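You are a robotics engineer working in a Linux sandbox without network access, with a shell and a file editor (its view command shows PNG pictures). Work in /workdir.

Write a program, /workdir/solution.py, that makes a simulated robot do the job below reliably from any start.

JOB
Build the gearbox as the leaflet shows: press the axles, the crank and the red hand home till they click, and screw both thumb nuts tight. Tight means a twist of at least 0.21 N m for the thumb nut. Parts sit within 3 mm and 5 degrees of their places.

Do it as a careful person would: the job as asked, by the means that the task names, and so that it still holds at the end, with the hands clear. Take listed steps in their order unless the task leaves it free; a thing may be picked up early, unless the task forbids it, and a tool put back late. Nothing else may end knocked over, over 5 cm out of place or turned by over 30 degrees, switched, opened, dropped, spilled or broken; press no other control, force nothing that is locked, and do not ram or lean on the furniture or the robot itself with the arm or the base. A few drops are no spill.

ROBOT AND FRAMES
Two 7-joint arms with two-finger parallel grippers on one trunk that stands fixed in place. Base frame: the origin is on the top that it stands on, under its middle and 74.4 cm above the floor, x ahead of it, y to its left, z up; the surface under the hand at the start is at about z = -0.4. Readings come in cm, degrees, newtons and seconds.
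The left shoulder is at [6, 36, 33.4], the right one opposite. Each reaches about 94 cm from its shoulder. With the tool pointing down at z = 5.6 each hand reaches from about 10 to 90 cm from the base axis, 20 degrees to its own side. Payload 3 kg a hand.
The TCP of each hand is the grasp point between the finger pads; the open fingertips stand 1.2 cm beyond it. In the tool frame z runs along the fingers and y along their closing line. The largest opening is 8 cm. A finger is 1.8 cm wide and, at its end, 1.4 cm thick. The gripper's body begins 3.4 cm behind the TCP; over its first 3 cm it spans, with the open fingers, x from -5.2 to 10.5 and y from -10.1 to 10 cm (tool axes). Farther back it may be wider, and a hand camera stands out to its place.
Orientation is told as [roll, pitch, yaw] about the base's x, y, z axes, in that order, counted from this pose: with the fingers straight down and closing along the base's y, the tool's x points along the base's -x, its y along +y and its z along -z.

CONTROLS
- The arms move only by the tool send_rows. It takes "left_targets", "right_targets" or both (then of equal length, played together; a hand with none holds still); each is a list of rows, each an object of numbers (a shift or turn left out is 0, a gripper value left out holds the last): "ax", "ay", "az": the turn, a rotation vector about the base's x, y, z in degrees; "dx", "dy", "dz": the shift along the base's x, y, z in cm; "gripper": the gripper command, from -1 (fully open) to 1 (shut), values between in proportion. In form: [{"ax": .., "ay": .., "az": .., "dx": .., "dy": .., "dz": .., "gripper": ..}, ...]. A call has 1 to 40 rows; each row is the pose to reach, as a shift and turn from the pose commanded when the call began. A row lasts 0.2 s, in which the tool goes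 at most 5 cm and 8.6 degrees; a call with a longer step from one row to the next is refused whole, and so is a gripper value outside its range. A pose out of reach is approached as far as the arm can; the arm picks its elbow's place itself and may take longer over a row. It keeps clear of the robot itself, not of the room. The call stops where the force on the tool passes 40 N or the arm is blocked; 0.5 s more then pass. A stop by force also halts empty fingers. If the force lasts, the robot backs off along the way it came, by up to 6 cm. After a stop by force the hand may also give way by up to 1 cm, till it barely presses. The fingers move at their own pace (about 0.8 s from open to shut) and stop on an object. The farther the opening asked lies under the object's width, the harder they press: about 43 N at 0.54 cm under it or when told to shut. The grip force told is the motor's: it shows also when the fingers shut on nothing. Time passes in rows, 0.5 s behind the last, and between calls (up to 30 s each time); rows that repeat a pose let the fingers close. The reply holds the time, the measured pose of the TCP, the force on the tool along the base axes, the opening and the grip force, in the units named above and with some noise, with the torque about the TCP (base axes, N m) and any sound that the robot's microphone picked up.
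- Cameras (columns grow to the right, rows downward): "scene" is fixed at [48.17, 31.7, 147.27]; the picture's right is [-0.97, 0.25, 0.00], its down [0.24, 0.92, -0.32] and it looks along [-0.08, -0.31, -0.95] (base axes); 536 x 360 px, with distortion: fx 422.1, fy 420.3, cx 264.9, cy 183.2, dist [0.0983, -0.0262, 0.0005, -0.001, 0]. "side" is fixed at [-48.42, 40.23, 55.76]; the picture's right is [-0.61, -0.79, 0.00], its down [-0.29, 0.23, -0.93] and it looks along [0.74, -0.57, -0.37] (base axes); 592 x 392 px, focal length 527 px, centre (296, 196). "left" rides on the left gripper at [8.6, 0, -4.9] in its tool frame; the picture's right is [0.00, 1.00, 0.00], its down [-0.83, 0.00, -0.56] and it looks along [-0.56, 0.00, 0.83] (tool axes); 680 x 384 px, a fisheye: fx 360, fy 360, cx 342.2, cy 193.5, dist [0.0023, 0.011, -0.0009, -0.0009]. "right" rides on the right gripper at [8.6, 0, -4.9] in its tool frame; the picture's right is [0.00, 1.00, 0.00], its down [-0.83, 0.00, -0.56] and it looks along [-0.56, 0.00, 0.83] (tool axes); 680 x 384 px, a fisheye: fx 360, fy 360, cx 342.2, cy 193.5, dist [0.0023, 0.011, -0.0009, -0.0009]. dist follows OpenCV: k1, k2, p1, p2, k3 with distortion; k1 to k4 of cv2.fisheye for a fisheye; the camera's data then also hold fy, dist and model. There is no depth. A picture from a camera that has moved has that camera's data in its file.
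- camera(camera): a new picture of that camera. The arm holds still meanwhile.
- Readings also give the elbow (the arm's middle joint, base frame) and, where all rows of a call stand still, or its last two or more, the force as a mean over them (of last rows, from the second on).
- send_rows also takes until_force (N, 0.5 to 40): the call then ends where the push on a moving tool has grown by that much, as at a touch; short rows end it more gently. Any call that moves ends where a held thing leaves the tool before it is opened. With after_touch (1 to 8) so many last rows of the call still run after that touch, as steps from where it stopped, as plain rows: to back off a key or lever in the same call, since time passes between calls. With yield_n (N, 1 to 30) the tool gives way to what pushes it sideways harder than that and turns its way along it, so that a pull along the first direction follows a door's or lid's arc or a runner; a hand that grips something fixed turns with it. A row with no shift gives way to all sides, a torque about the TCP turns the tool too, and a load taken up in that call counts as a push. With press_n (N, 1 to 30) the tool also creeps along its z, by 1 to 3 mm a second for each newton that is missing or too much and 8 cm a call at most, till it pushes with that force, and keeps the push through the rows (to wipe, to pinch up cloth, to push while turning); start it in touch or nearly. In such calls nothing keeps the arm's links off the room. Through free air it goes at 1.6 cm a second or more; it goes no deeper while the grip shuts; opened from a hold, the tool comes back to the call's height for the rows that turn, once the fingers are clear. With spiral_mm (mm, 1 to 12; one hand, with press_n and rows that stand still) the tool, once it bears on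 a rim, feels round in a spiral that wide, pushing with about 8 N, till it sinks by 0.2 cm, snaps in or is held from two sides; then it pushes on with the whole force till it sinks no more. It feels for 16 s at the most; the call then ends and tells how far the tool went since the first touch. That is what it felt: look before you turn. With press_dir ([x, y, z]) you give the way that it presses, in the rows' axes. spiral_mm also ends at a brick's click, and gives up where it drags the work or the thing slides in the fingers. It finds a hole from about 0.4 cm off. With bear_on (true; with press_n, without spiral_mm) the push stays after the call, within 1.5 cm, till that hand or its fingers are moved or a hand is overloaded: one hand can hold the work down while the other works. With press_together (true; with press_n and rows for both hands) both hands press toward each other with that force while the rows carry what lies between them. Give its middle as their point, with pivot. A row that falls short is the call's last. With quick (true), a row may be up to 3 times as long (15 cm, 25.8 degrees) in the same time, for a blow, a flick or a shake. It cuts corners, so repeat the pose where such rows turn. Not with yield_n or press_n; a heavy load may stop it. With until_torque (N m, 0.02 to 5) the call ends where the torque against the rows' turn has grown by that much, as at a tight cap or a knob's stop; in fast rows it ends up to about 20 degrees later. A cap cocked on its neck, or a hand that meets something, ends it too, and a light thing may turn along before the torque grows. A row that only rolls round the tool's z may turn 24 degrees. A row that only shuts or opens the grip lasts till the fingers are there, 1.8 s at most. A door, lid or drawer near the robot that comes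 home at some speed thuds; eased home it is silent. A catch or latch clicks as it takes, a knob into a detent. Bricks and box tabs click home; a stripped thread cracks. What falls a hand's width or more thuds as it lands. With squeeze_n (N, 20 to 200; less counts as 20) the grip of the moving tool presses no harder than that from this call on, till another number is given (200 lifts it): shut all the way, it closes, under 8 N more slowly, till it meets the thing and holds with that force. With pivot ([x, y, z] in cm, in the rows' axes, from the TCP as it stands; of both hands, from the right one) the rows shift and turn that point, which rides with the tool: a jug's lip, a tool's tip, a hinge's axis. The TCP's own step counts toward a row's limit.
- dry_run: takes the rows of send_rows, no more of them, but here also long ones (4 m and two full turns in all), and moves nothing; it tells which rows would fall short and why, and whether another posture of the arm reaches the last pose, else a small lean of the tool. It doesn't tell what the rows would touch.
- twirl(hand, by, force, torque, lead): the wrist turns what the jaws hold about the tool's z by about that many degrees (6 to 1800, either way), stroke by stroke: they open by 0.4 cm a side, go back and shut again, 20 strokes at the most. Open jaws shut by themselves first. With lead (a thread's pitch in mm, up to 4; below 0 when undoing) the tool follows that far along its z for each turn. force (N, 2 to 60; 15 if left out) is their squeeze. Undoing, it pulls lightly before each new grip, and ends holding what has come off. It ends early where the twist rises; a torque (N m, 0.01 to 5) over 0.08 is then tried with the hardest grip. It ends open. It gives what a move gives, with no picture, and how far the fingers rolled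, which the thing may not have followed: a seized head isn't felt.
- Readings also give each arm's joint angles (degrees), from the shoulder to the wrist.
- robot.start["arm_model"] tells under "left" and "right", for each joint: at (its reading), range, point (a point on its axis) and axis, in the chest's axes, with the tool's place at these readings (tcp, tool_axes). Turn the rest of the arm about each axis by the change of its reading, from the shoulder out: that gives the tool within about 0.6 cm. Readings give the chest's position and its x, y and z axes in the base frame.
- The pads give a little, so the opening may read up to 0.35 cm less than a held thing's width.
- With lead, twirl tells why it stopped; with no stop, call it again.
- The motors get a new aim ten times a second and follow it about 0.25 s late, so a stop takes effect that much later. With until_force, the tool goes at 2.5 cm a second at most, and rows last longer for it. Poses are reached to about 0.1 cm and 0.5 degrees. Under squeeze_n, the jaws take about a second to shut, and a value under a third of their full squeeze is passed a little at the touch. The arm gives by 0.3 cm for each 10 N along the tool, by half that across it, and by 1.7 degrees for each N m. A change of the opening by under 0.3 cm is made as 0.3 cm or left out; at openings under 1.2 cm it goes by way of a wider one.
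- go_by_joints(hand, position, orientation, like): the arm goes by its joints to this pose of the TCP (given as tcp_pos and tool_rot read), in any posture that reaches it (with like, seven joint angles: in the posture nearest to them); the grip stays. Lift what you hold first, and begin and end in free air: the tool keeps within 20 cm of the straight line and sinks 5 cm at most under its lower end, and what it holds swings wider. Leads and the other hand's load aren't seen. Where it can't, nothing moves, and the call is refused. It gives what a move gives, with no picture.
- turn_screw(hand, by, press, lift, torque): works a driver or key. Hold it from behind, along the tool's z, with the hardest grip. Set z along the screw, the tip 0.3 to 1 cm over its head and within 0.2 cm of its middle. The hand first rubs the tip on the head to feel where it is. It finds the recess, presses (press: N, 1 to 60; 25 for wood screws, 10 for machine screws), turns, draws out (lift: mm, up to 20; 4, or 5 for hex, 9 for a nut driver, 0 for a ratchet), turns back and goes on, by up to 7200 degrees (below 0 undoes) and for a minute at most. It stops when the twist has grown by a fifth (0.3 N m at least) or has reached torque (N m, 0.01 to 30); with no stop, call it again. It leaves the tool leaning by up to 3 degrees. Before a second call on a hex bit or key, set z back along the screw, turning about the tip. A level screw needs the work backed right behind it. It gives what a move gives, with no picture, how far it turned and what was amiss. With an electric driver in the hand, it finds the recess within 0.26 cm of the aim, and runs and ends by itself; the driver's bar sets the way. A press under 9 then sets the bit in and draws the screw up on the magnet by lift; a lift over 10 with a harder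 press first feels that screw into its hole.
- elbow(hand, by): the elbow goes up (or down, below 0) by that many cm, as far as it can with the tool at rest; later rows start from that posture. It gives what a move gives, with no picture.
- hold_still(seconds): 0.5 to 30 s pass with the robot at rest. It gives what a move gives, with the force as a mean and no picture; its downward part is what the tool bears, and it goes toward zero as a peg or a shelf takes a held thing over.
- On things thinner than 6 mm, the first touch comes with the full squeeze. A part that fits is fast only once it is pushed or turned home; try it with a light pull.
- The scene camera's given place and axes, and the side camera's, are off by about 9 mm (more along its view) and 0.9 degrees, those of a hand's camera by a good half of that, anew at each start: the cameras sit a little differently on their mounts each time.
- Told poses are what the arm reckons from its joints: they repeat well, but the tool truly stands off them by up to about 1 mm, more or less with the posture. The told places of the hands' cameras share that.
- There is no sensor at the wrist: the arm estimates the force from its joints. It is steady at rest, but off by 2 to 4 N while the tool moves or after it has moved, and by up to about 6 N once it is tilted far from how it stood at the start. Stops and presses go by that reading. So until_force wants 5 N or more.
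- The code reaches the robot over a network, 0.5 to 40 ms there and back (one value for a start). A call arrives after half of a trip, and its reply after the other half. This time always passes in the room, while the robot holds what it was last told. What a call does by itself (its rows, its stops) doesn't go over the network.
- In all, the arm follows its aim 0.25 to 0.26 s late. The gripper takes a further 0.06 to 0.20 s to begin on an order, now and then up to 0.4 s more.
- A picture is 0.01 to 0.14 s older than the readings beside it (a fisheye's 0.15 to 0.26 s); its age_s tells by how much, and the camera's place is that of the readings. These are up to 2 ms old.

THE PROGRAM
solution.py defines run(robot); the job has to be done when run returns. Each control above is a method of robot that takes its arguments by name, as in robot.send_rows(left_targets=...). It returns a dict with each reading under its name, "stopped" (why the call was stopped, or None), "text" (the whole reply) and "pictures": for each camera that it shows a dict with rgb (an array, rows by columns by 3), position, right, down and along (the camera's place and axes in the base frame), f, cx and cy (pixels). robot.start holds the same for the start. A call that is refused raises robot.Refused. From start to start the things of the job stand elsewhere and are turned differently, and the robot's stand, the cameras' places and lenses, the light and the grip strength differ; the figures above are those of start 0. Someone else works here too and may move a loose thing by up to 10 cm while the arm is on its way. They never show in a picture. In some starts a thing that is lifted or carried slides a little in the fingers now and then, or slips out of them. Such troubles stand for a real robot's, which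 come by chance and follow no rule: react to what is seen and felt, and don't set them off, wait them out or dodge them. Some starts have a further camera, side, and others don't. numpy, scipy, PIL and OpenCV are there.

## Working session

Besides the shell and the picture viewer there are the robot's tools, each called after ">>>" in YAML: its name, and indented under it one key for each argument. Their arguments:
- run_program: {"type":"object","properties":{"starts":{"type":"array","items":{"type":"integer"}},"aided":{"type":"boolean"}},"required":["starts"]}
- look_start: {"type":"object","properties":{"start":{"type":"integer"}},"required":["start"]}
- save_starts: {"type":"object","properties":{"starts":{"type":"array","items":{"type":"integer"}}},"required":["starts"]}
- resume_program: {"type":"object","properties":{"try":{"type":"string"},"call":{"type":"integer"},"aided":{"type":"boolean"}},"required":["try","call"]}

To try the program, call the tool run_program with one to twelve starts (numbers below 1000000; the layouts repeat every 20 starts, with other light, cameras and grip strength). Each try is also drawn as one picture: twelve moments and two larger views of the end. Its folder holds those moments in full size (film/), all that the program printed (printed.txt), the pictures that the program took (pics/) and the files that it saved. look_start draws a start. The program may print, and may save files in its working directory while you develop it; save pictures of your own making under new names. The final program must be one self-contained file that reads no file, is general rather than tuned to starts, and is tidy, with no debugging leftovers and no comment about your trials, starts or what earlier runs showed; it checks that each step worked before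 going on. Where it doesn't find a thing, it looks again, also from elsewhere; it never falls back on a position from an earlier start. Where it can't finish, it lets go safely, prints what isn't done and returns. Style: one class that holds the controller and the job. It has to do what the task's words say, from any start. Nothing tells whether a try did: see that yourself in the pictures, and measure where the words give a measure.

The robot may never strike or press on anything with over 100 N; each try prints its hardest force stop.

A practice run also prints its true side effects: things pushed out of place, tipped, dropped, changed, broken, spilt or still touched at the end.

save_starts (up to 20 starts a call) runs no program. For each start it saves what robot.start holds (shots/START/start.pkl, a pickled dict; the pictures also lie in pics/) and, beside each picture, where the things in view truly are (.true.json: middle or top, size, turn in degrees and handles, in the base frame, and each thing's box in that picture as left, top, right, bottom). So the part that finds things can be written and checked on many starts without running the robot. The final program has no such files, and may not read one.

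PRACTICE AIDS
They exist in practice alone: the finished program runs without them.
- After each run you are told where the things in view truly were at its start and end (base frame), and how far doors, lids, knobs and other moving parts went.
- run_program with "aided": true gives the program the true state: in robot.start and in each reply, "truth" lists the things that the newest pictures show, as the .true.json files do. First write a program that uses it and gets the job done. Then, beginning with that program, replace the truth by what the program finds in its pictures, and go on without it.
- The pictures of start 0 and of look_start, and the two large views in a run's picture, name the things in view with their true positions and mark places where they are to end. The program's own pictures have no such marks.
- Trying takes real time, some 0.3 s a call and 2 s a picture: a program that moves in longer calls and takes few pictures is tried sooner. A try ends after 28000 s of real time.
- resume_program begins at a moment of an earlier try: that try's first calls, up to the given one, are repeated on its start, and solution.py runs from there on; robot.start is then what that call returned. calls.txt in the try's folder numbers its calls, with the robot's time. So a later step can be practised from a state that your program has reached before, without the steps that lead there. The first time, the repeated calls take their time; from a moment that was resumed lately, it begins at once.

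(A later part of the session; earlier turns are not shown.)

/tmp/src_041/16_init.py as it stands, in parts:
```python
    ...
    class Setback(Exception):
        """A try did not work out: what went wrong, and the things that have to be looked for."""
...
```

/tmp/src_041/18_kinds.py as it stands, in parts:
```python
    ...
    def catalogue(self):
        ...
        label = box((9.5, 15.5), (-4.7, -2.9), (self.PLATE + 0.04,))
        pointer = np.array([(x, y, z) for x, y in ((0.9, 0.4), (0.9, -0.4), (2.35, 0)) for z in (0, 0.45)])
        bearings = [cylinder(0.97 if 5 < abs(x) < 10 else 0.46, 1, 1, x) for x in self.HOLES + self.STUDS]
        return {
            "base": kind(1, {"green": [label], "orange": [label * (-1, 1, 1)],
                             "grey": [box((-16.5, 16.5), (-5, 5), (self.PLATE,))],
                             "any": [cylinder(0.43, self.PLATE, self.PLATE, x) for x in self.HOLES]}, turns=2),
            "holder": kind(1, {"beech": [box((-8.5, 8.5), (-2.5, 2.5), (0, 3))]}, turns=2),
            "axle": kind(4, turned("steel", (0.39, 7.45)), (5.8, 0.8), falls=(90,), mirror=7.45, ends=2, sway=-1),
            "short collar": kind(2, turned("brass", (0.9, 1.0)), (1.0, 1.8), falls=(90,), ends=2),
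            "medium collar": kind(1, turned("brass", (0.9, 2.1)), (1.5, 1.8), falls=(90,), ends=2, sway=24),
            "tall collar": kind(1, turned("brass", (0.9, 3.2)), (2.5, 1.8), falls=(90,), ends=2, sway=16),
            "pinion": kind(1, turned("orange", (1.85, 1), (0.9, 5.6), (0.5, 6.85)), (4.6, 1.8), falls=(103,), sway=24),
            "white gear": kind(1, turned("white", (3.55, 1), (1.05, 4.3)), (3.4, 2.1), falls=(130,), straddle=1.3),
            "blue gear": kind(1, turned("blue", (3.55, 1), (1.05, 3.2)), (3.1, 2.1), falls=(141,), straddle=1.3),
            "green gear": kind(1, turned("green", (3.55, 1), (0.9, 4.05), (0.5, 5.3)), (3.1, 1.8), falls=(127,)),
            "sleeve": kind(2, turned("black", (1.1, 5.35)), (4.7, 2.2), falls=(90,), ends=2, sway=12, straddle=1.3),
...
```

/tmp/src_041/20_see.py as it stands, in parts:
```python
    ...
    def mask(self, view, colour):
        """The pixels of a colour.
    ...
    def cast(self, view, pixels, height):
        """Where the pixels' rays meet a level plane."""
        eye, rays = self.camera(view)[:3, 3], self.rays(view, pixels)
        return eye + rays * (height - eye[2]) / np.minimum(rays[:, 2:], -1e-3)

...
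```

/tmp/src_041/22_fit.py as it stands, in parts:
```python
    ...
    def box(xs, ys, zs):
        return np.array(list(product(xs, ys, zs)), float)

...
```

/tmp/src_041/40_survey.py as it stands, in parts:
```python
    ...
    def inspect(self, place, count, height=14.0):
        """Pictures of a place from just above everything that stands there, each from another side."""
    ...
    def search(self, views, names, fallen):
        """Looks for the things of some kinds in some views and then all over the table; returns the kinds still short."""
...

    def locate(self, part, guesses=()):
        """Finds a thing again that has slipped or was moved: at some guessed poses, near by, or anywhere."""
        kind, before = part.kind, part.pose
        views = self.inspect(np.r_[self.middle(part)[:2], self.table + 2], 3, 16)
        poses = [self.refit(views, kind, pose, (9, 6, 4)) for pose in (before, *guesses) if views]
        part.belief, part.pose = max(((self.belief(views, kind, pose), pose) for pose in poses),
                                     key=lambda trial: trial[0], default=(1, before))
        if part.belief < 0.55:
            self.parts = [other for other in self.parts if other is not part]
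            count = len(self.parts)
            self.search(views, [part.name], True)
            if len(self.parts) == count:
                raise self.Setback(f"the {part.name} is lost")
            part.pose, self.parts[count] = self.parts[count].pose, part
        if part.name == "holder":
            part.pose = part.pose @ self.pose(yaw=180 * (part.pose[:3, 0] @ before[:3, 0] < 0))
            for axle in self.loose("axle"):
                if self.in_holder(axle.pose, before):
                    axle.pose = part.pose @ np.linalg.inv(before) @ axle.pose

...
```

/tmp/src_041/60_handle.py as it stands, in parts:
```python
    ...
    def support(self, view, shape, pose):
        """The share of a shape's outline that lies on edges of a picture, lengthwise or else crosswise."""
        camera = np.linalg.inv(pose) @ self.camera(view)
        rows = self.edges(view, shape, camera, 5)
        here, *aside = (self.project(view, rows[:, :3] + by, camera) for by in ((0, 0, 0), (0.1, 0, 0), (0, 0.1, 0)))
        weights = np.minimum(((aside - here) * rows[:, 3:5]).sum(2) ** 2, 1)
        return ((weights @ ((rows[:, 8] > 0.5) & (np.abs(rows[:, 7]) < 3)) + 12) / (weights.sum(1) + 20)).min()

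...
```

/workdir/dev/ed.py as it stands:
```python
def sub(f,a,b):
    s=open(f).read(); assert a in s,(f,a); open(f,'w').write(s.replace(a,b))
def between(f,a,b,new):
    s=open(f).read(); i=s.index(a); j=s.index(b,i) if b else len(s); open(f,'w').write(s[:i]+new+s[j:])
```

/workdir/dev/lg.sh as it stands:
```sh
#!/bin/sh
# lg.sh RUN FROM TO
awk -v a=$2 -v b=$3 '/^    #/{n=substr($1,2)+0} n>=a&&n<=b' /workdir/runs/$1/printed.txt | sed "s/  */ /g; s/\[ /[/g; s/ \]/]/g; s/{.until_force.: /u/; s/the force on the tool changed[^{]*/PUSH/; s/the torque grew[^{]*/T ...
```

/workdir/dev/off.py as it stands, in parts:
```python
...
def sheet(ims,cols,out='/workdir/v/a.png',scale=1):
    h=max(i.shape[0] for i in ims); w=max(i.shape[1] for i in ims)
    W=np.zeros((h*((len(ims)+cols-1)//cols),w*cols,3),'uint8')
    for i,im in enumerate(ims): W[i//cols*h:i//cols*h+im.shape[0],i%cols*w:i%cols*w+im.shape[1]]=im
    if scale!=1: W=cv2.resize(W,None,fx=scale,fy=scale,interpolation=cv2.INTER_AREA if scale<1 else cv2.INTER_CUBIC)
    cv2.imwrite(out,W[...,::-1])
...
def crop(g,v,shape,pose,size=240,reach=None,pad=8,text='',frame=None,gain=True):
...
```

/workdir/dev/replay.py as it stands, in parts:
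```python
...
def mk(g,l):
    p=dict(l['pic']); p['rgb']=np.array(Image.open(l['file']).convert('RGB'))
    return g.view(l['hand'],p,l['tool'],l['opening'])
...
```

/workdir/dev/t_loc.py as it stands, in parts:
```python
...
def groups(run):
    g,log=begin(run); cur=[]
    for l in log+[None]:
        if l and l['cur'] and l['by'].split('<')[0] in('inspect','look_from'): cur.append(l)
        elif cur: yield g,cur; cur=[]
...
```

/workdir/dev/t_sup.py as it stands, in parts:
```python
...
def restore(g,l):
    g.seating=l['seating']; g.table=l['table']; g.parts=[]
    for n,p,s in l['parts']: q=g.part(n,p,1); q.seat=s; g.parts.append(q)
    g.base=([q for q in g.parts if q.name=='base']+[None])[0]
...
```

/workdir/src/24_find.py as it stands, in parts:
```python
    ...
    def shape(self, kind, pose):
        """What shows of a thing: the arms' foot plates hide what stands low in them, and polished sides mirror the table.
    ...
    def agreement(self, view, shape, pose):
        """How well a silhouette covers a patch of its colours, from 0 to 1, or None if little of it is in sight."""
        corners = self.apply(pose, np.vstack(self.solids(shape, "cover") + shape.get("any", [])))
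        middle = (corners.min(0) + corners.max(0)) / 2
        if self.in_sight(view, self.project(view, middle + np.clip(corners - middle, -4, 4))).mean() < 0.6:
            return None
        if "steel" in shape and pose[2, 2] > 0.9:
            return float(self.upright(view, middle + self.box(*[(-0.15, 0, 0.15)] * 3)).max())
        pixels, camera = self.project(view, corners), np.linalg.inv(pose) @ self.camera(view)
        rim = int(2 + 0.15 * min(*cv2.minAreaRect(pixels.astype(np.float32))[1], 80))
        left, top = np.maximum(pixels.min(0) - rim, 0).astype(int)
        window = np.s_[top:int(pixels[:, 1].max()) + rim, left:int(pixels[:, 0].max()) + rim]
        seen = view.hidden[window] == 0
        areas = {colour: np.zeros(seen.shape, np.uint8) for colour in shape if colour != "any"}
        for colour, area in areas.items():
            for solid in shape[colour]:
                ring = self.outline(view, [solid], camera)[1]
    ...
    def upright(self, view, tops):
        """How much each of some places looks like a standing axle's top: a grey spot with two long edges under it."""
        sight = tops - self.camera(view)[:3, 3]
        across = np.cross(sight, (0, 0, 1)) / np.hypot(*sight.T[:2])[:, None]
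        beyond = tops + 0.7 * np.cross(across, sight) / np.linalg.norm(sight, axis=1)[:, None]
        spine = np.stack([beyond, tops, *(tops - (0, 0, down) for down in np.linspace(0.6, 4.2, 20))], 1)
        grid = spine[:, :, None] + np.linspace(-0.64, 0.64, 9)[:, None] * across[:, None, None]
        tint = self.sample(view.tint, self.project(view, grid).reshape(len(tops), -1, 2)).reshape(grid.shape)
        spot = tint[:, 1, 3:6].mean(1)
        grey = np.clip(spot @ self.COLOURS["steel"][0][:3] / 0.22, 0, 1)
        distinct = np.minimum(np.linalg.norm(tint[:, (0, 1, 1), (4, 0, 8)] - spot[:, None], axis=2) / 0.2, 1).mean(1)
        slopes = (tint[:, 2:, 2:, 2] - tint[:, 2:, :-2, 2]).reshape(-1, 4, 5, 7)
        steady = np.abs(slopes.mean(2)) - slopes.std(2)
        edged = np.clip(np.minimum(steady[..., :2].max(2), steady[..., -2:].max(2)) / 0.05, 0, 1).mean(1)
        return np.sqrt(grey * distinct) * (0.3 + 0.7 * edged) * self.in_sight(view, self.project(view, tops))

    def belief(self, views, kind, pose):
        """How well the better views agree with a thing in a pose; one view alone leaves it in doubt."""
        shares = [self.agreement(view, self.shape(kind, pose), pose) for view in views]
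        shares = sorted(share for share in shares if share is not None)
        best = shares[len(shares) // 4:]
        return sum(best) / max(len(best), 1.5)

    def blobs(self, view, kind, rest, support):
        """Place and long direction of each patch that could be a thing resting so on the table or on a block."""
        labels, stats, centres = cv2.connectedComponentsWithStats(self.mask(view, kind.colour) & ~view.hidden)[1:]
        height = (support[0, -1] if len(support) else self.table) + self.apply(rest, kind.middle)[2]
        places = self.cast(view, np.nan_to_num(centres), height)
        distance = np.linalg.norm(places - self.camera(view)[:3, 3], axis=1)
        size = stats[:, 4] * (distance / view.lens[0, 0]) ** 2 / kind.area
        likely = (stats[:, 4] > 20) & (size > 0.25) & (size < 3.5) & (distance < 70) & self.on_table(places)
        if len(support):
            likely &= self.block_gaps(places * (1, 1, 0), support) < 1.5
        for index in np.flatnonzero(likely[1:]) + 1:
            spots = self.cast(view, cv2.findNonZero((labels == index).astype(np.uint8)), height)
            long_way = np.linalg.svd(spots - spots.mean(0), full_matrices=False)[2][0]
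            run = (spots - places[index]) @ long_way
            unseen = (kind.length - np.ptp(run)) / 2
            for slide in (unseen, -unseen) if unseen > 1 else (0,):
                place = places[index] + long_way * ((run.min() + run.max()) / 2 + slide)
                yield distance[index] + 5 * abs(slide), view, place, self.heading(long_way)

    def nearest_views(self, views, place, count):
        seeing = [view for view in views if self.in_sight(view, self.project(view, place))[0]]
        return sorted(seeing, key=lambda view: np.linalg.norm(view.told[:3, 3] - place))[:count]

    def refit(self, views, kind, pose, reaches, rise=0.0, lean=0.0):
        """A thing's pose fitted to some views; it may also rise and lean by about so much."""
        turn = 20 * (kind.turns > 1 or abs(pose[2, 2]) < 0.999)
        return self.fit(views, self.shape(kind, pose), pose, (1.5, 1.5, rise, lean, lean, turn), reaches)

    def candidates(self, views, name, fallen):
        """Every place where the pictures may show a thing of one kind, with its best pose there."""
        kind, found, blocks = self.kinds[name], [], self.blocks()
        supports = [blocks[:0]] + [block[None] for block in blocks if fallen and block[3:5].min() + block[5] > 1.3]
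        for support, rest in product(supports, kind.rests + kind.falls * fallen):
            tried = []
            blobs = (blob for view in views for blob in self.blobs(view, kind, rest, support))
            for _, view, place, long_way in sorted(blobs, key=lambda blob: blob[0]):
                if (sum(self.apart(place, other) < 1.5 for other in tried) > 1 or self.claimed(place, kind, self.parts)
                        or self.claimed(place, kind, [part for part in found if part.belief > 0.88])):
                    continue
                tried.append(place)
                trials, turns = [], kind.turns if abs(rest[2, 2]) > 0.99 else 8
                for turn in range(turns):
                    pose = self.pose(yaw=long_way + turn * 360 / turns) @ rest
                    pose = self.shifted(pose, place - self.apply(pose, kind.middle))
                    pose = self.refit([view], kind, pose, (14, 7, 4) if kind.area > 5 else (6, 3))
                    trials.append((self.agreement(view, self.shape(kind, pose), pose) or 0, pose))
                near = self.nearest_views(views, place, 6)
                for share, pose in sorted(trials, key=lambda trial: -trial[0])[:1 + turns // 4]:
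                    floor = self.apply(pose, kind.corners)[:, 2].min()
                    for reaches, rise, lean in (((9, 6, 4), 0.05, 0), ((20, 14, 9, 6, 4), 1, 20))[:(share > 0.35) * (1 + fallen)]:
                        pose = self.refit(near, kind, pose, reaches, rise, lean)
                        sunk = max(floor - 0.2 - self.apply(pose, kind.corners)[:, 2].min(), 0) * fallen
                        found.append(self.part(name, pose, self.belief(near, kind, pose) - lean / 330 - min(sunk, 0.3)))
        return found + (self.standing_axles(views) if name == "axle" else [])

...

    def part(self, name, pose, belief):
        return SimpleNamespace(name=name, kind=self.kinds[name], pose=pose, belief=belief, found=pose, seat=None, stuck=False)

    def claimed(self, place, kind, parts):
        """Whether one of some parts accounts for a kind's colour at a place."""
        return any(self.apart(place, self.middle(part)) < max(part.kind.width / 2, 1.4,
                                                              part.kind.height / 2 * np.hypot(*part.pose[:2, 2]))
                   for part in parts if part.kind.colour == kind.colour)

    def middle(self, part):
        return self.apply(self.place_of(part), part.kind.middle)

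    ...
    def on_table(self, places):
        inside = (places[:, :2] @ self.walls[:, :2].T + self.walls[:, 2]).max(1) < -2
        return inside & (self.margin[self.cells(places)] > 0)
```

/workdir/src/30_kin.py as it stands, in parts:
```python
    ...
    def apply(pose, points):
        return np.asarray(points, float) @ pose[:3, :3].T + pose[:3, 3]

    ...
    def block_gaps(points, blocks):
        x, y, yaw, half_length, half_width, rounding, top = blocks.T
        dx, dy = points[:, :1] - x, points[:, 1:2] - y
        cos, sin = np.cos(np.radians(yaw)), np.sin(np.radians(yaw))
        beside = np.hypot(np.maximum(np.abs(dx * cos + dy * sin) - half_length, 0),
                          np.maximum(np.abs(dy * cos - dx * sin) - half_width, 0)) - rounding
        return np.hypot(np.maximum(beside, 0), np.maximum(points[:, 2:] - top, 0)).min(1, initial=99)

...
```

View /workdir/v/b.png

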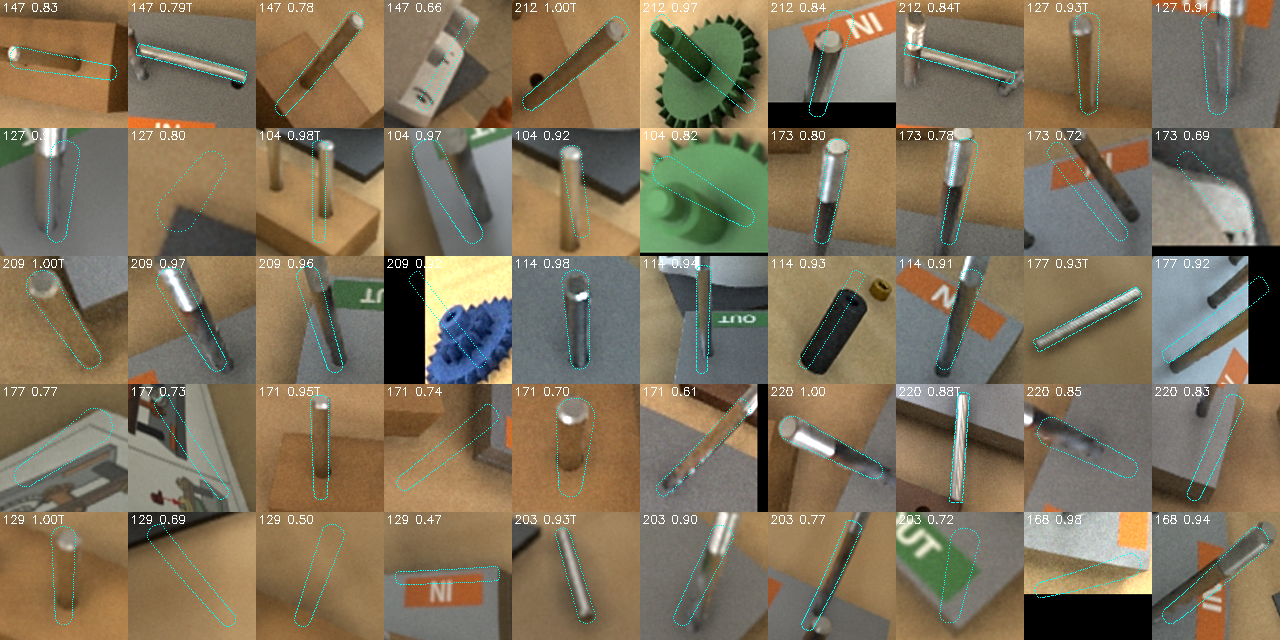

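```bash
cd /workdir && python3 - <<'E'
import sys; sys.path.insert(0,'dev')
from ed import *
F='src/24_find.py'
sub(F,'''            return float(self.upright(view, middle + self.box(*[(-0.15, 0, 0.15)] * 3)).max())
''','''            return float(self.upright(view, middle[None])[0])
''')
sub(F,'''        return np.sqrt(grey * distinct) * (0.3 + 0.7 * edged) * self''','''        return 0.95 * np.sqrt(grey * distinct) * (0.3 + 0.7 * edged) * self''')
between(F,'''        return found + (self.standing_axles''','''    def part(self''','''        return found + [axle for support in supports * (name == "axle") for axle in self.standing_axles(views, support)]

    def standing_axles(self, views, support):
        """Yields the likeliest axles that stand free on the table or on a block."""
        kind, tops, blocks = self.kinds["axle"], np.zeros((0, 3)), self.blocks()
        floor = support[0, -1] + 0.25 if len(support) else self.table
        for view in views:
            pixels = np.argwhere(self.mask(view, "steel")[::3, ::3])[:, ::-1] * 3
            places = self.cast(view, np.vstack([pixels, (0, 0)]), floor + kind.height)
            likely = (np.linalg.norm(places - view.told[:3, 3], axis=1) < 45) & self.on_table(places)
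            likely &= self.block_gaps(places * (1, 1, 0), blocks[blocks[:, -1] > floor + 3.2]) > 1.2
            places = places[likely & (self.block_gaps(places * (1, 1, 0), support) < (0.2 if len(support) else 100))]
            if len(places):
                tops = np.vstack([tops, places[self.upright(view, places).argsort()[-25:]]])
        for _ in range(2):
            if len(tops):
                top = tops[np.sort([self.upright(view, tops) for view in views], 0)[-4:].sum(0).argmax()]
                tops, near = tops[np.linalg.norm(tops - top, axis=1) > 1.4], self.nearest_views(views, top, 6)
                around = top + self.box(*[np.linspace(-0.2, 0.2, 5)] * 2, (0,))
                pose = self.pose(around[np.argmax(sum(self.upright(view, around) for view in near))] - (0, 0, kind.height))
                yield self.part("axle", pose, self.belief(near, kind, pose) * min(len(near) / 3, 1))

''')
E
./mk.sh; cd dev; OMP_NUM_THREADS=1 python3 t_loc.py 041_start12,axle 041_start13,axle 041_start15,axle 041_start16,axle 041_start2,axle 041_start21,axle 041_start41,axle 041_start5,axle 041_start6,axle 039_start18,axle 039_start41,axle
```

```text
041_start12
 147(6v 6s) axle: 0.79T@34,36,2.3 0.77@27,47,6.7 0.69@30,50,6.7 0.61@37,40,5.7 
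 212(45v 39s) axle: 0.95T@29,54,6.7 0.84T@34,35,2.4 0.70@10,10,4.7 0.64@46,66,4.7
041_start13
 127(46v 38s) axle: 0.83@52,-31,4.7 0.81T@29,47,6.7 0.79@18,20,5.3 0.78@21,-9,5.5
041_start15
 104(46v 33s) axle: 0.80@21,46,4.5 0.80@51,-16,4.7 0.65@-10,-1,3.7 0.63@26,-2,3.7
041_start16
 173(6v 4s) axle: 0.71@31,19,3.7 0.64@31,13,5.7 0.62@8,28,3.7 0.54@29,15,5.7 
 209(50v 43s) axle: 0.94T@36,18,3.7 0.78@53,42,3.7 0.77@29,-14,5.5 0.75@51,42,4.5
041_start2
 114(44v 39s) axle: 0.86@30,-23,3.7 0.83@28,-24,5.5 0.78@46,-56,3.7 0.76@22,-45,4.7
041_start21
 177(6v 4s) axle: 0.93T@46,25,0.4 0.79@30,17,5.5 0.63@29,18,3.7 0.60@56,25,3.7
041_start41
 171(3v 1s) axle: 0.71T@24,68,3.7 0.58@24,57,6.7 0.51@25,62,6.7 0.46@22,53,3.7 
 220(6v 6s) axle: 0.88T@35,42,2.1 0.86@29,48,5.5 0.77@28,46,5.7 0.58@30,41,5.7
041_start5
 129(3v 1s) axle: 0.47@22,57,6.7 0.47@29,34,2.1 
 203(20v 13s) axle: 0.93T@19,43,0.4 0.68@28,-1,4.7 0.59@37,58,4.7 0.59@30,5,5.7
041_start6
 168(6v 6s) axle: 0.91T@35,14,0.4 0.85@28,28,3.7 0.68@23,16,5.7 0.68@25,20,5.7 
 231(6v 4s) axle: 0.92@38,1,0.4 0.63@19,15,3.7 0.57@23,14,5.7 0.51@26,18,3.7
039_start18
 233(62v 54s) axle: 0.84T@55,-27,0.5 0.61@-3,-2,3.7 0.60@29,4,3.7 0.60@0,-3,3.7 
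 536(72v 72s) axle: 0.89@29,-18,3.7 0.74@29,-25,5.4 0.63@21,18,6.7 0.62@24,-24,3.7 
 834(118v 128s) axle: 0.79@27,4,4.7 0.75@18,4,3.7 0.65@2,4,3.7 0.64@30,-18,3.7
039_start41
 169(6v 5s) axle: 0.81T@31,60,0.4 0.79@29,39,3.7 0.53@26,47,5.7 0.46@23,54,3.7 
 235(3v 4s) axle: 0.62@29,47,4.6 0.59@28,18,5.5 0.57T@31,60,0.4 0.55@26,18,4.6 
 249(49v 51s) axle: 0.83T@28,41,4.4 0.78@1,4,3.7 0.77@27,47,5.7 0.76@26,19,3.7 
 537(12v 13s) axle: 0.92@19,48,0.4 0.85T@31,60,0.3 0.81T@24,36,2.4 0.71@29,40,3.7 
 591(3v 2s) axle: 0.81T@31,60,0.4 0.77@18,47,0.4 0.63@28,49,5.7 0.60@29,47,5.5 
 643(9v 12s) axle: 0.90@19,48,0.3 0.72@27,47,5.7 0.68T@24,36,2.4 0.52@26,-1,3.7 
 684(18v 22s) axle: 0.91@19,48,0.3 0.75T@24,36,2.3 0.62@26,20,3.7 0.62@27,18,5.5 
 770(50v 39s) axle: 0.94@27,55,6.7 0.88@19,48,0.4 0.77@27,19,5.5 0.77@32,46,5.5
```

```bash
cd /workdir && python3 - <<'E'
import sys; sys.path.insert(0,'dev')
from ed import *
sub('src/18_kinds.py','(5.8, 0.8), falls=(90,), mirror','(5.8, 0.8), rests=(), falls=(90,), mirror')
E
./mk.sh; cd dev; OMP_NUM_THREADS=1 python3 t_loc.py 041_start12,axle 041_start13,axle 041_start15,axle 041_start16,axle 041_start2,axle 041_start21,axle 041_start41,axle 041_start6,axle 039_start41,169,643,770
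```

```text
041_start12
 147(6v 6s) axle: 0.79T@34,36,2.3 0.77@27,47,6.7 0.69@30,50,6.7 0.61@37,40,5.7 
 212(45v 35s) axle: 0.95T@29,54,6.7 0.84T@34,35,2.4 0.70@10,10,4.7 0.64@46,66,4.7
041_start13
 127(46v 34s) axle: 0.83@52,-31,4.7 0.81T@29,47,6.7 0.69@53,-31,4.7 0.46@22,19,1.3
041_start15
 104(46v 28s) axle: 0.80@51,-16,4.7 0.62T@22,47,3.7 0.61@8,0,4.7 0.60@12,2,4.7
041_start16
 173(6v 3s) axle: 0.71@31,19,3.7 0.64@31,13,5.7 0.54@29,15,5.7 
 209(50v 37s) axle: 0.94T@36,18,3.7 0.75@51,41,4.7 0.72@53,42,4.7 0.66@7,-21,4.7
041_start2
 114(44v 33s) axle: 0.86@30,-23,3.7 0.68@38,-73,4.7 0.60@45,7,4.7 0.59@23,-63,3.7
041_start21
 177(6v 3s) axle: 0.93T@46,25,0.4 0.60@56,25,3.7 0.46@29,19,2.0
041_start41
 171(3v 1s) axle: 0.71T@24,68,3.7 0.58@24,57,6.7 0.51@25,62,6.7 0.46@22,53,3.7 
 220(6v 5s) axle: 0.88T@35,42,2.1 0.78@29,49,3.7 0.77@28,46,5.7 0.58@30,41,5.7
041_start6
 168(6v 5s) axle: 0.91T@35,14,0.4 0.85@28,28,3.7 0.68@23,16,5.7 0.68@25,20,5.7 
 231(6v 4s) axle: 0.92@38,1,0.4 0.63@19,15,3.7 0.57@23,14,5.7 0.47@39,-5,3.7
039_start41
 169(6v 4s) axle: 0.81T@31,60,0.4 0.53@26,47,5.7 0.46@23,54,3.7 
 643(9v 11s) axle: 0.90@19,48,0.3 0.72@27,47,5.7 0.68T@24,36,2.4 0.51@24,46,2.1 
 770(50v 35s) axle: 0.94@27,55,6.7 0.88@19,48,0.4 0.50@29,49,2.1 0.47@26,17,1.9
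```

View /workdir/v/b.png

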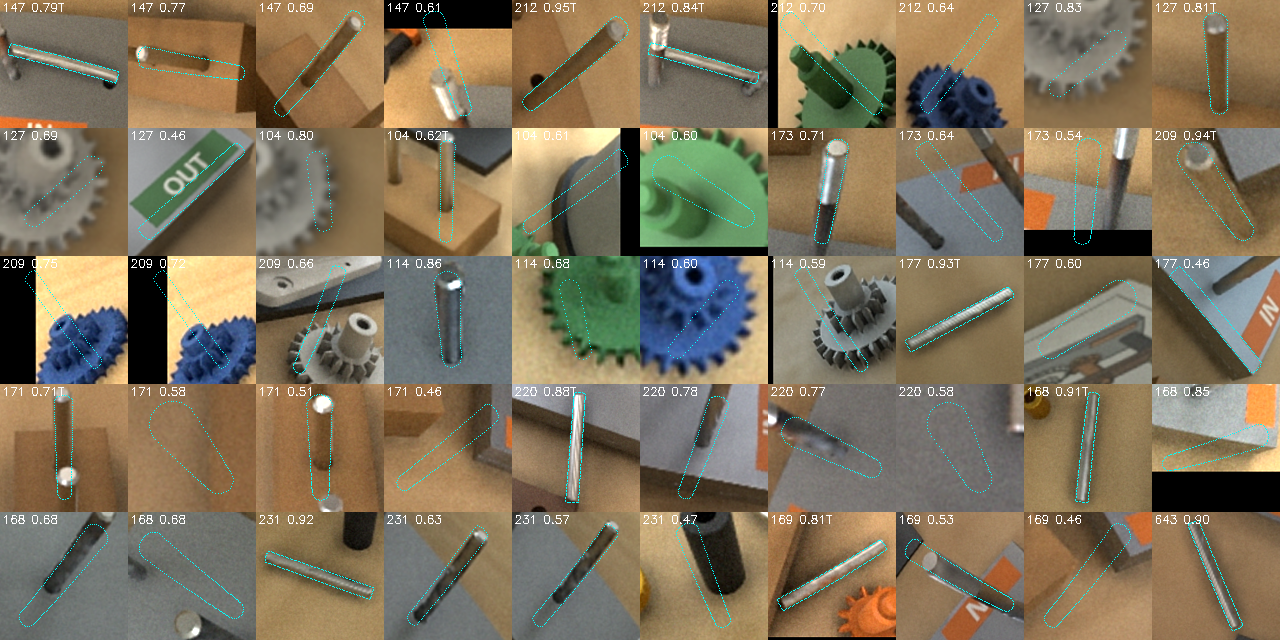

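```bash
cd /workdir && python3 - <<'E'
import sys; sys.path.insert(0,'dev')
from ed import *
F='src/24_find.py'
between(F,'''    def standing_axles''','''    def part(self''','''    def standing_axles(self, views, support):
        """Yields the likeliest axles that stand free on the table or on a square block; all near views have to agree."""
        kind, tops, blocks = self.kinds["axle"], np.zeros((0, 3)), self.blocks()
        floor = support[0, -1] + 0.25 if len(support) else self.table
        for view in () if support[:, 5].any() else views:
            pixels = np.argwhere(self.mask(view, "steel")[::3, ::3])[:, ::-1] * 3
            places = self.cast(view, np.vstack([pixels, (0, 0)]), floor + kind.height)
            under, beside, tall = (self.block_gaps(places * (1, 1, 0), some) for some in (
                support, blocks[blocks[:, -1] > floor], blocks[blocks[:, -1] > floor + 3.2]))
            places = places[(np.linalg.norm(places - view.told[:3, 3], axis=1) < 45) & self.on_table(places)
                            & (under * len(support) < 0.2) & (beside > 0.3) & (tall > 1.2)]
            if len(places):
                tops = np.vstack([tops, places[self.upright(view, places).argsort()[-25:]]])
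        for _ in range(2):
            if len(tops):
                top = tops[np.sort([self.upright(view, tops) for view in views], 0)[-4:].sum(0).argmax()]
                tops, near = tops[np.linalg.norm(tops - top, axis=1) > 1.4], self.nearest_views(views, top, 6)
                around = top + self.box(*[np.linspace(-0.2, 0.2, 5)] * 2, (0,))
                shares = [self.upright(view, around) for view in near] + [np.full(len(around), 0.4)] * (3 - len(near))
                beliefs = 1 / np.mean(1 / np.maximum(shares, 0.15), 0)
                yield self.part("axle", self.pose(around[beliefs.argmax()] - (0, 0, kind.height)), beliefs.max())

''')
E
./mk.sh; cd dev; OMP_NUM_THREADS=1 python3 t_loc.py 041_start12,axle 041_start13,axle 041_start15,axle 041_start16,axle 041_start2,axle 041_start21,axle 041_start41,axle 041_start6,axle 039_start41,169,643,770
```

```text
041_start12
 147(6v 5s) axle: 0.79T@34,36,2.3 
 212(45v 32s) axle: 0.84T@34,35,2.4 0.83T@29,54,6.7 0.62@8,-0,3.7 0.59@-2,-4,3.7
041_start13
 127(46v 31s) axle: 0.76T@29,47,6.7 0.46@22,19,1.3
041_start15
 104(46v 26s) axle: 0.52@22,1,2.0
041_start16
 173(6v 3s) axle: 0.51@31,18,3.7 
 209(50v 33s) axle: 0.90T@36,18,3.7 0.53@26,14,2.0 0.52@24,-11,2.0
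041_start2
 114(44v 30s) axle: 0.66@30,-24,5.7 0.52@19,-42,2.1
041_start21
 177(6v 3s) axle: 0.93T@46,25,0.4 0.46@29,19,2.0
041_start41
 171(3v 1s) axle: 0.57@27,53,3.7 0.52@22,53,3.7 0.47@27,49,5.7 
 220(6v 5s) axle: 0.88T@35,42,2.1 0.48@28,45,5.7
041_start6
 168(6v 5s) axle: 0.91T@35,14,0.4 0.47@9,-23,0.4 
 231(6v 4s) axle: 0.92@38,1,0.4 0.62@23,14,5.7 0.50@20,10,5.7
039_start41
 169(6v 4s) axle: 0.81T@31,60,0.4 0.45@26,44,5.7 0.45@40,39,4.7 
 643(9v 11s) axle: 0.90@19,48,0.3 0.68T@24,36,2.4 0.51@24,46,2.1 
 770(50v 35s) axle: 0.88@19,48,0.4 0.81@27,55,6.7 0.50@29,49,2.1 0.47@26,17,1.9
```

```bash
cd /workdir/dev && cat > /tmp/s3.py <<'E'
import sys; sys.path.insert(0,'/workdir/dev')
from t_sup import *
from t_loc import groups
ims=[]
for g,L in groups('041_start18'):
    if L[0]['n'] not in (618,749,803,893): continue
    L=L[:6]; restore(g,L[-1]); V=[mk(g,l) for l in L]; name='short collar'
    g.parts=[p for p in g.parts if p.name!=name or p.seat is not None]
    C=sorted(g.candidates(V,name,True),key=lambda p:-p.belief)
    st=[c for c in C if abs(c.pose[2,2])>.9][:1]; ly=[c for c in C if abs(c.pose[2,2])<.9][:1]
    for c in st+ly:
        print(L[0]['n'],round(c.belief,2),g.middle(c).round(1),c.pose[2,2].round(2))
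        for v in g.nearest_views(V,g.middle(c),4)[:4]+[V[0]]*(4-len(g.nearest_views(V,g.middle(c),4))):
            ims.append(crop(g,v,c.kind.shape,c.pose,150,'brass',10,f"{L[0]['n']} {g.agreement(v,g.shape(c.kind,c.pose),c.pose) or 0:.2f}"))
sheet(ims,8)
E
grep -A14 "^def crop" off.py; OMP_NUM_THREADS=1 python3 /tmp/s3.py
```

```text
def crop(g,v,shape,pose,size=240,reach=None,pad=8,text='',frame=None,gain=True):
    P=g.project(v,g.apply(pose,np.vstack([np.vstack(s) for s in (frame or shape).values()])))
    c=(P.min(0)+P.max(0))/2; half=np.ptp(P,axis=0).max()/2+pad; k=size/2/half
    im=cv2.warpAffine(v.rgb,np.array([[k,0,size/2-k*c[0]],[0,k,size/2-k*c[1]]]),(size,size),flags=cv2.INTER_CUBIC)
    if gain: im=np.clip(im*(110/max(im.mean(),20)),0,255).astype('uint8')
    cam=np.linalg.inv(pose)@g.camera(v)
    def dots(P,col):
        for p in ((P-c)*k+size/2).round().astype(int):
            if 0<=p[0]<size and 0<=p[1]<size: im[p[1],p[0]]=col
    for cc,sol in shape.items(): dots(g.outline(v,sol,cam)[1],(0,255,255))
    if reach:
        e=g.edges(v,shape,cam,reach); dots(e[e[:,8]>.5][:,5:7],(255,0,255))
    im=im[::-1,::-1].copy(); cv2.putText(im,text,(2,11),0,.38,(255,255,255)); return im
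from scipy.spatial import cKDTree
def measure(g,groups,fn,q,free,spread,reaches=(3,3,2,2),verbose=True):
--
def crop2(g,v,shape,pose,size=120,text='',pad=8,reach=None):
    u=SimpleNamespace(**{**vars(v),'rgb':classes(g,v)}); return np.vstack([crop(g,v,{},pose,size,None,pad,text,shape),crop(g,u,shape,pose,size,None,pad,gain=False)])
618 0.78 [24.9 -9.9  2.3] 1.0Traceback (most recent call last):
  File "/tmp/s3.py", line 14, in <module>
    ims.append(crop(g,v,c.kind.shape,c.pose,150,'brass',10,f"{L[0]['n']} {g.agreement(v,g.shape(c.kind,c.pose),c.pose) or 0:.2f}"))
               ~~~~^^^^^^^^^^^^^^^^^^^^^^^^^^^^^^^^^^^^^^^^^^^^^^^^^^^^^^^^^^^^^^^^^^^^^^^^^^^^^^^^^^^^^^^^^^^^^^^^^^^^^^^^^^^^^^^
  File "/workdir/dev/off.py", line 44, in crop
    e=g.edges(v,shape,cam,reach); dots(e[e[:,8]>.5][:,5:7],(255,0,255))
  File "<string>", line 333, in edges
TypeError: bad operand type for unary -: 'str'
```

View /workdir/v/a.png

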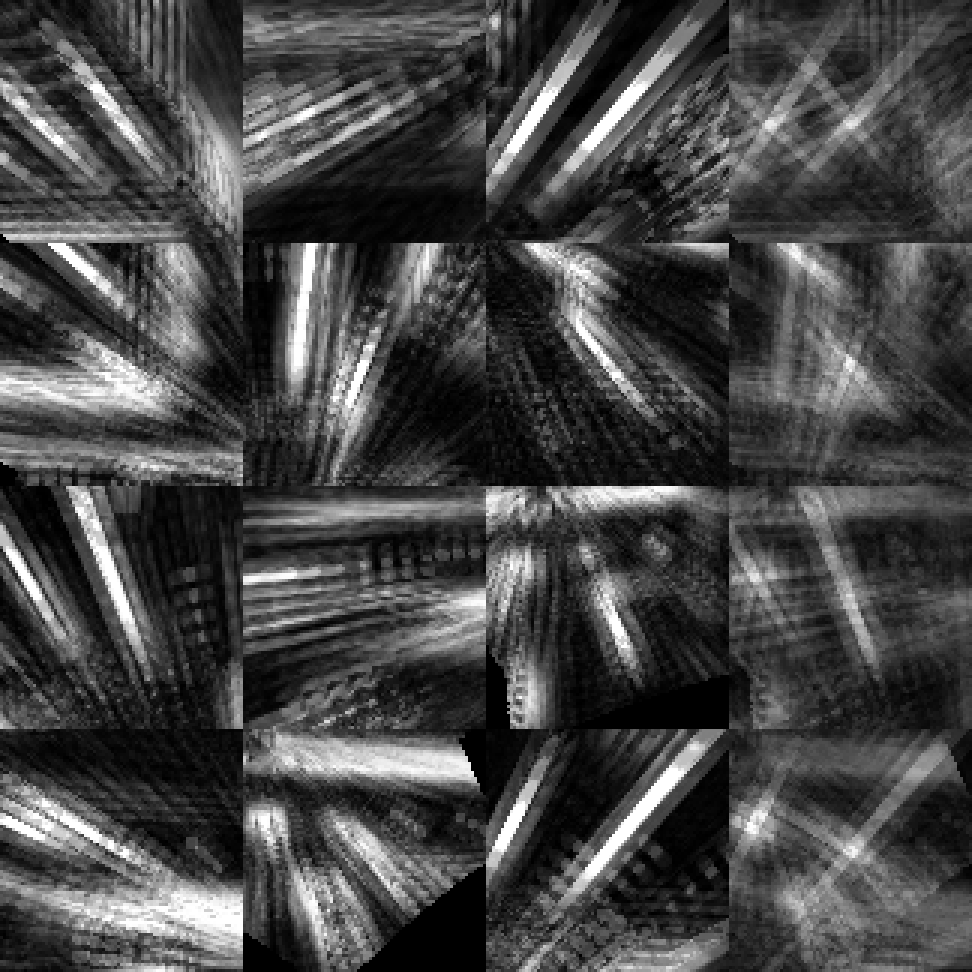

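```bash
cd /workdir/dev && sed -i "s/ims.append(crop(g,v,c.kind.shape,c.pose,150,'brass',10,/ims.append(crop2(g,v,c.kind.shape,c.pose,110,/" /tmp/s3.py && OMP_NUM_THREADS=1 python3 /tmp/s3.py
```

```text
618 0.78 [24.9 -9.9  2.3] 1.0
618 0.81 [24.9 -9.9  2.5] 0.0
749 0.73 [ 42.  -19.7   0.5] 1.0
749 0.97 [ 41.9 -19.7   0.8] 0.0
803 0.74 [ 41.6 -20.1   0.5] 1.0
803 0.97 [ 41.6 -20.1   0.8] 0.0
893 0.57 [30.3 -8.5  2.2] 1.0
893 0.86 [30.1 -8.9  2.7] 0.0
```

View /workdir/v/a.png

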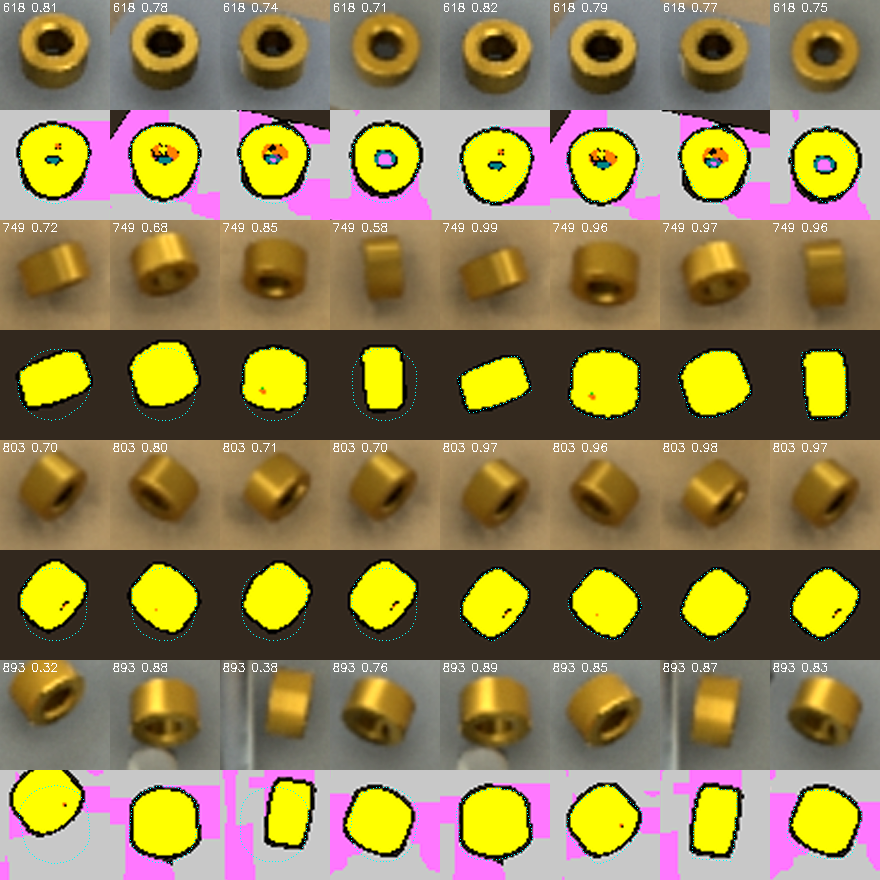

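```bash
cd /workdir && python3 - <<'E'
import sys; sys.path.insert(0,'dev')
from ed import *
F='src/24_find.py'
sub(F,'''        height = (support[0, -1] if len(support) else self.table) + self.apply(rest, kind.middle)[2]''','''        height = self.floor(support) + self.apply(rest, kind.middle)[2]''')
sub(F,'''        kind, tops, blocks = self.kinds["axle"], np.zeros((0, 3)), self.blocks()
        floor = support[0, -1] + 0.25 if len(support) else self.table
''','''        kind, tops, blocks, floor = self.kinds["axle"], np.zeros((0, 3)), self.blocks(), self.floor(support)
''')
sub(F,'''    def blobs(self''','''    def floor(self, support):
        """The height of the table, or of a wide block's true top."""
        return support[0, -1] + 0.25 if len(support) else self.table

    def blobs(self''')
F='src/40_survey.py'
between(F,'''    def locate(''','''        if part.name == "holder":''','''    def locate(self, part, guesses=()):
        """Finds a thing again that has slipped or was moved: at some guessed poses, near by, or anywhere."""
        kind, before = part.kind, part.pose
        views = self.inspect(np.r_[self.middle(part)[:2], self.table + 2], 3, 16)
        poses = [*guesses] + [self.refit(views, kind, pose, (9, 6, 4)) for pose in (before, *guesses) if views]
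        found = max((self.part(part.name, pose, self.belief(views, kind, pose)) for pose in poses if views),
                    key=lambda trial: trial.belief, default=self.part(part.name, before, 1))
        self.parts = [other for other in self.parts if other is not part]
        count = len(self.parts)
        if found.belief < 0.55 or any(rival.belief > found.belief + 0.1 and self.claimed(self.middle(rival), kind, [found])
                                      for rival in self.candidates(views * (found.belief < 0.85), part.name, True)):
            self.search(views, [part.name], True)
            if len(self.parts) == count:
                raise self.Setback(f"the {part.name} is lost")
            found = self.parts.pop(count)
        part.pose, part.belief = found.pose, found.belief
        self.parts.append(part)
''')
E
./mk.sh; cd dev;  OMP_NUM_THREADS=1 python3 /tmp/s3.py; cd ..; grep -B60 -A30 "did not come tight" runs/041_start2/printed.txt | grep -v "^    #" ; grep -n "did not come tight" runs/041_start2/printed.txt;  grep -B6 "did not come tight" runs/041_start2/printed.txt | cut -c1-200| sed "s/  */ /g"
```

```text
618 0.8 [24.9 -9.9  2.4] 1.0
618 0.79 [25.  -9.9  2.7] 0.0
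749 0.73 [ 42.  -19.7   0.5] 1.0
749 0.97 [ 41.9 -19.7   0.8] 0.0
803 0.74 [ 41.6 -20.1   0.5] 1.0
803 0.97 [ 41.6 -20.1   0.8] 0.0
893 0.7 [30.2 -8.8  2.5] 1.0
893 0.88 [30.1 -8.9  2.8] 0.0
Setback: the nut did not come tight.
  feel -14.48 9.95 -> 0.02
  free turn 120
  free turn 120
996:Setback: the nut did not come tight.
 #962 l send [ 31.46 -17.61 9.61] [0. 0. 6.6] F [ 0.2 -0.2 1. ] Tz 0.04 op 3.81 0.1 
 #963 l send {'squeeze_n': 30} [ 31.47 -17.54 9.6 ] [0.1 0. 6.7] F [-2.2 2.8 1.5] Tz 0.17 op 2.94 24.2 
 #964 l send {'until_torque': 0.3} [ 31.51 -17.54 9.59] [ 0.2 0.1 -5.2] F [1.6 3.1 1.4] Tz 0.25 op 2.94 24.9 
 #965 l send {'squeeze_n': 20, 'until_torque': 0.44999999999999996} [ 31.52 -17.53 9.57] [ 0. 0. 130.7] F [3.4 1.1 0. ] Tz 0.32 op 2.94 20.0 
 #966 l send [ 31.44 -17.65 9.57] [ 0. 0. 130.7] F [ 1.5 -0.1 0.4] Tz 0.12 op 3.81 0.0 
 #967 l send [ 31.47 -17.61 13.11] [ 0. 0. 130.7] F [ 0.3 -0.8 0.1] Tz 0.12 op 3.81 0.1 
Setback: the nut did not come tight.
```

```bash
cd /workdir && grep -n "STEP 1[678]\|feel.*14.48 9\|free turn\|not come" runs/041_start2/printed.txt; awk 'NR>780&&NR<1040' runs/041_start2/printed.txt | grep until_torque | sed "s/  */ /g; s/\[ /[/g" | awk '{t=($0~/grew/)?"!":""; for(i=1;i<=NF;i++) if($i=="Tz") printf "%s%s%s", $(i+1),t,(NR%2?"/":"  ")}'; echo; sh dev/lg.sh 041_start2 978 1003
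```

```text
852:STEP 16 # 827 nut -14.48 t 1421.4 real 1848 base [ 26.82 -31.24  -0.4 ] -109.54
887:  feel -14.48 9.95 -> 0.76
891:  free turn 120
892:  free turn 120
996:Setback: the nut did not come tight.
1007:  feel -14.48 9.95 -> 0.02
1011:  free turn 120
1012:  free turn 120
1047:  feel -14.48 9.95 -> 0.0
1048:STEP 17 # 1016 nut 14.48 t 1879.8 real 3147 base [ 26.73 -31.25  -0.4 ] -109.39
1087:  feel 14.48 9.95 -> 0.8
1091:  free turn 48
1092:  free turn 56
1271:  feel 14.48 9.95 -> 0.06
1272:STEP 18 # 1235 crank -8.175 t 2302.6 real 4521 base [ 26.81 -31.33  -0.4 ] -109.49
0.09/0.08  0.05/0.08  0.12/0.14  0.16/0.07  0.05/0.04  0.13/0.13  0.19/0.14  0.19/0.14  0.15/0.08  0.17/0.2  0.32/0.27  0.16/0.22  0.19/0.28  0.23/0.41  0.25/0.24  0.15!/0.3  0.25/0.32  0.08!/0.38  0.28/0.27  0.13!/0.37  0.1!/0.35  
 #978 l [31.55 -17.57 15.24] [0.1 -0.2 130.6] F [0.9 -0.5 -1.] Tz 0.12 op 3.81 0.0 
 #979 l go_b [31.57 -17.62 13.49] [-0.2 -0.1 -109.5] F [0.8 0.1 1.2] Tz 0.17 op 3.81 0.0 
 #980 l u7} [31.56 -17.62 9.57] [-0.2 -0.1 -109.6] F [1.3 0.1 0.6] Tz 0.27 op 3.81 0.1 
 free turn 120
 free turn 120
 #983 l [31.52 -17.62 9.59] [-0.1 0.1 10.9] F [1.1 -0.3 0.2] Tz 0.11 op 3.81 0.1 
 #984 l [31.54 -17.57 9.6] [-0.1 0.1 6.6] F [1.6 0.2 1.5] Tz 0.02 op 3.81 0.0 
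 #985 l {squeeze_n: 30} [31.53 -17.54 9.61] [-0.1 0.1 6.6] F [1.8 -0.4 1.1] Tz -0.01 op 2.94 24.1 
 #986 l {until_torque: 0.3} [31.55 -17.54 9.61] [-0.1 0.1 5.3] F [0.8 0.1 0.5] Tz 0.08 op 2.94 24.9 TORQUE
 #987 l {squeeze_n: 20, until_torque: 0.44999999999999996} [31.57 -17.55 9.6] [0. 0.1 -12.7] F [0.4 -1. 0.4] Tz 0.38 op 2.94 19.5 
 #988 l [31.57 -17.55 9.6] [0. 0.1 -13.3] F [0.9 -0.7 0.] Tz 0.15 op 3.81 0.0 
 #989 l [31.57 -17.58 9.63] [-0.2 0.1 11.] F [1.1 -0.3 1.2] Tz 0.14 op 3.81 0.0 
 #990 l [31.48 -17.61 9.59] [-0.1 0.1 6.8] F [1.8 0. 0.1] Tz 0.06 op 3.81 0.0 
 #991 l {squeeze_n: 30} [31.49 -17.55 9.59] [-0.1 0.2 6.8] F [-0.5 2. 0.5] Tz 0.04 op 2.94 23.8 
 #992 l {until_torque: 0.3} [31.54 -17.55 9.58] [-0.1 0. -4.8] F [1.1 1.5 0.7] Tz 0.28 op 2.94 24.8 
 #993 l {squeeze_n: 20, until_torque: 0.44999999999999996} [31.54 -17.58 9.59] [0.1 -0.2 130.9] F [1.6 0.1 1.6] Tz 0.27 op 2.94 19.7 
 #994 l [31.54 -17.59 9.59] [0.1 -0.2 130.9] F [0.8 -0.1 1.3] Tz 0.11 op 3.84 0.0 
 #995 l [31.51 -17.63 9.55] [-0.2 -0.1 10.9] F [2.2 -0.8 0.7] Tz 0.15 op 3.84 0.0 
 #996 l [31.57 -17.57 9.56] [-0.2 -0.2 6.9] F [1.3 0. 0.5] Tz 0.09 op 3.84 0.1 
 #997 l {squeeze_n: 30} [31.57 -17.56 9.56] [-0.2 -0.2 6.9] F [0.8 0.6 0.8] Tz 0.1 op 2.94 24.2 
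 #998 l {until_torque: 0.3} [31.55 -17.56 9.55] [-0.1 -0.1 5.7] F [0.9 0.2 0.3] Tz 0.13 op 2.94 24.0 TORQUE
 #999 l {squeeze_n: 20, until_torque: 0.44999999999999996} [31.59 -17.58 9.57] [0. -0.2 -13.] F [0.8 -1.1 1.1] Tz 0.37 op 2.94 20.3 
 #1000 l [31.59 -17.59 9.56] [0. -0.2 -13.6] F [1. -0.9 1.1] Tz 0.13 op 3.81 0.1 
 #1001 l [31.59 -17.62 9.61] [-0.2 -0.1 10.7] F [0.7 -0.2 0.6] Tz 0.12 op 3.81 0.0 
 #1002 l [31.55 -17.62 9.57] [-0.1 -0.1 6.6] F [1.6 0. 0.4] Tz 0.17 op 3.81 0.0 
 #1003 l {squeeze_n: 30} [31.59 -17.54 9.57] [-0.1 -0.1 6.6] F [2.3 0. 0.6] Tz 0.06 op 2.94 24.0 
```

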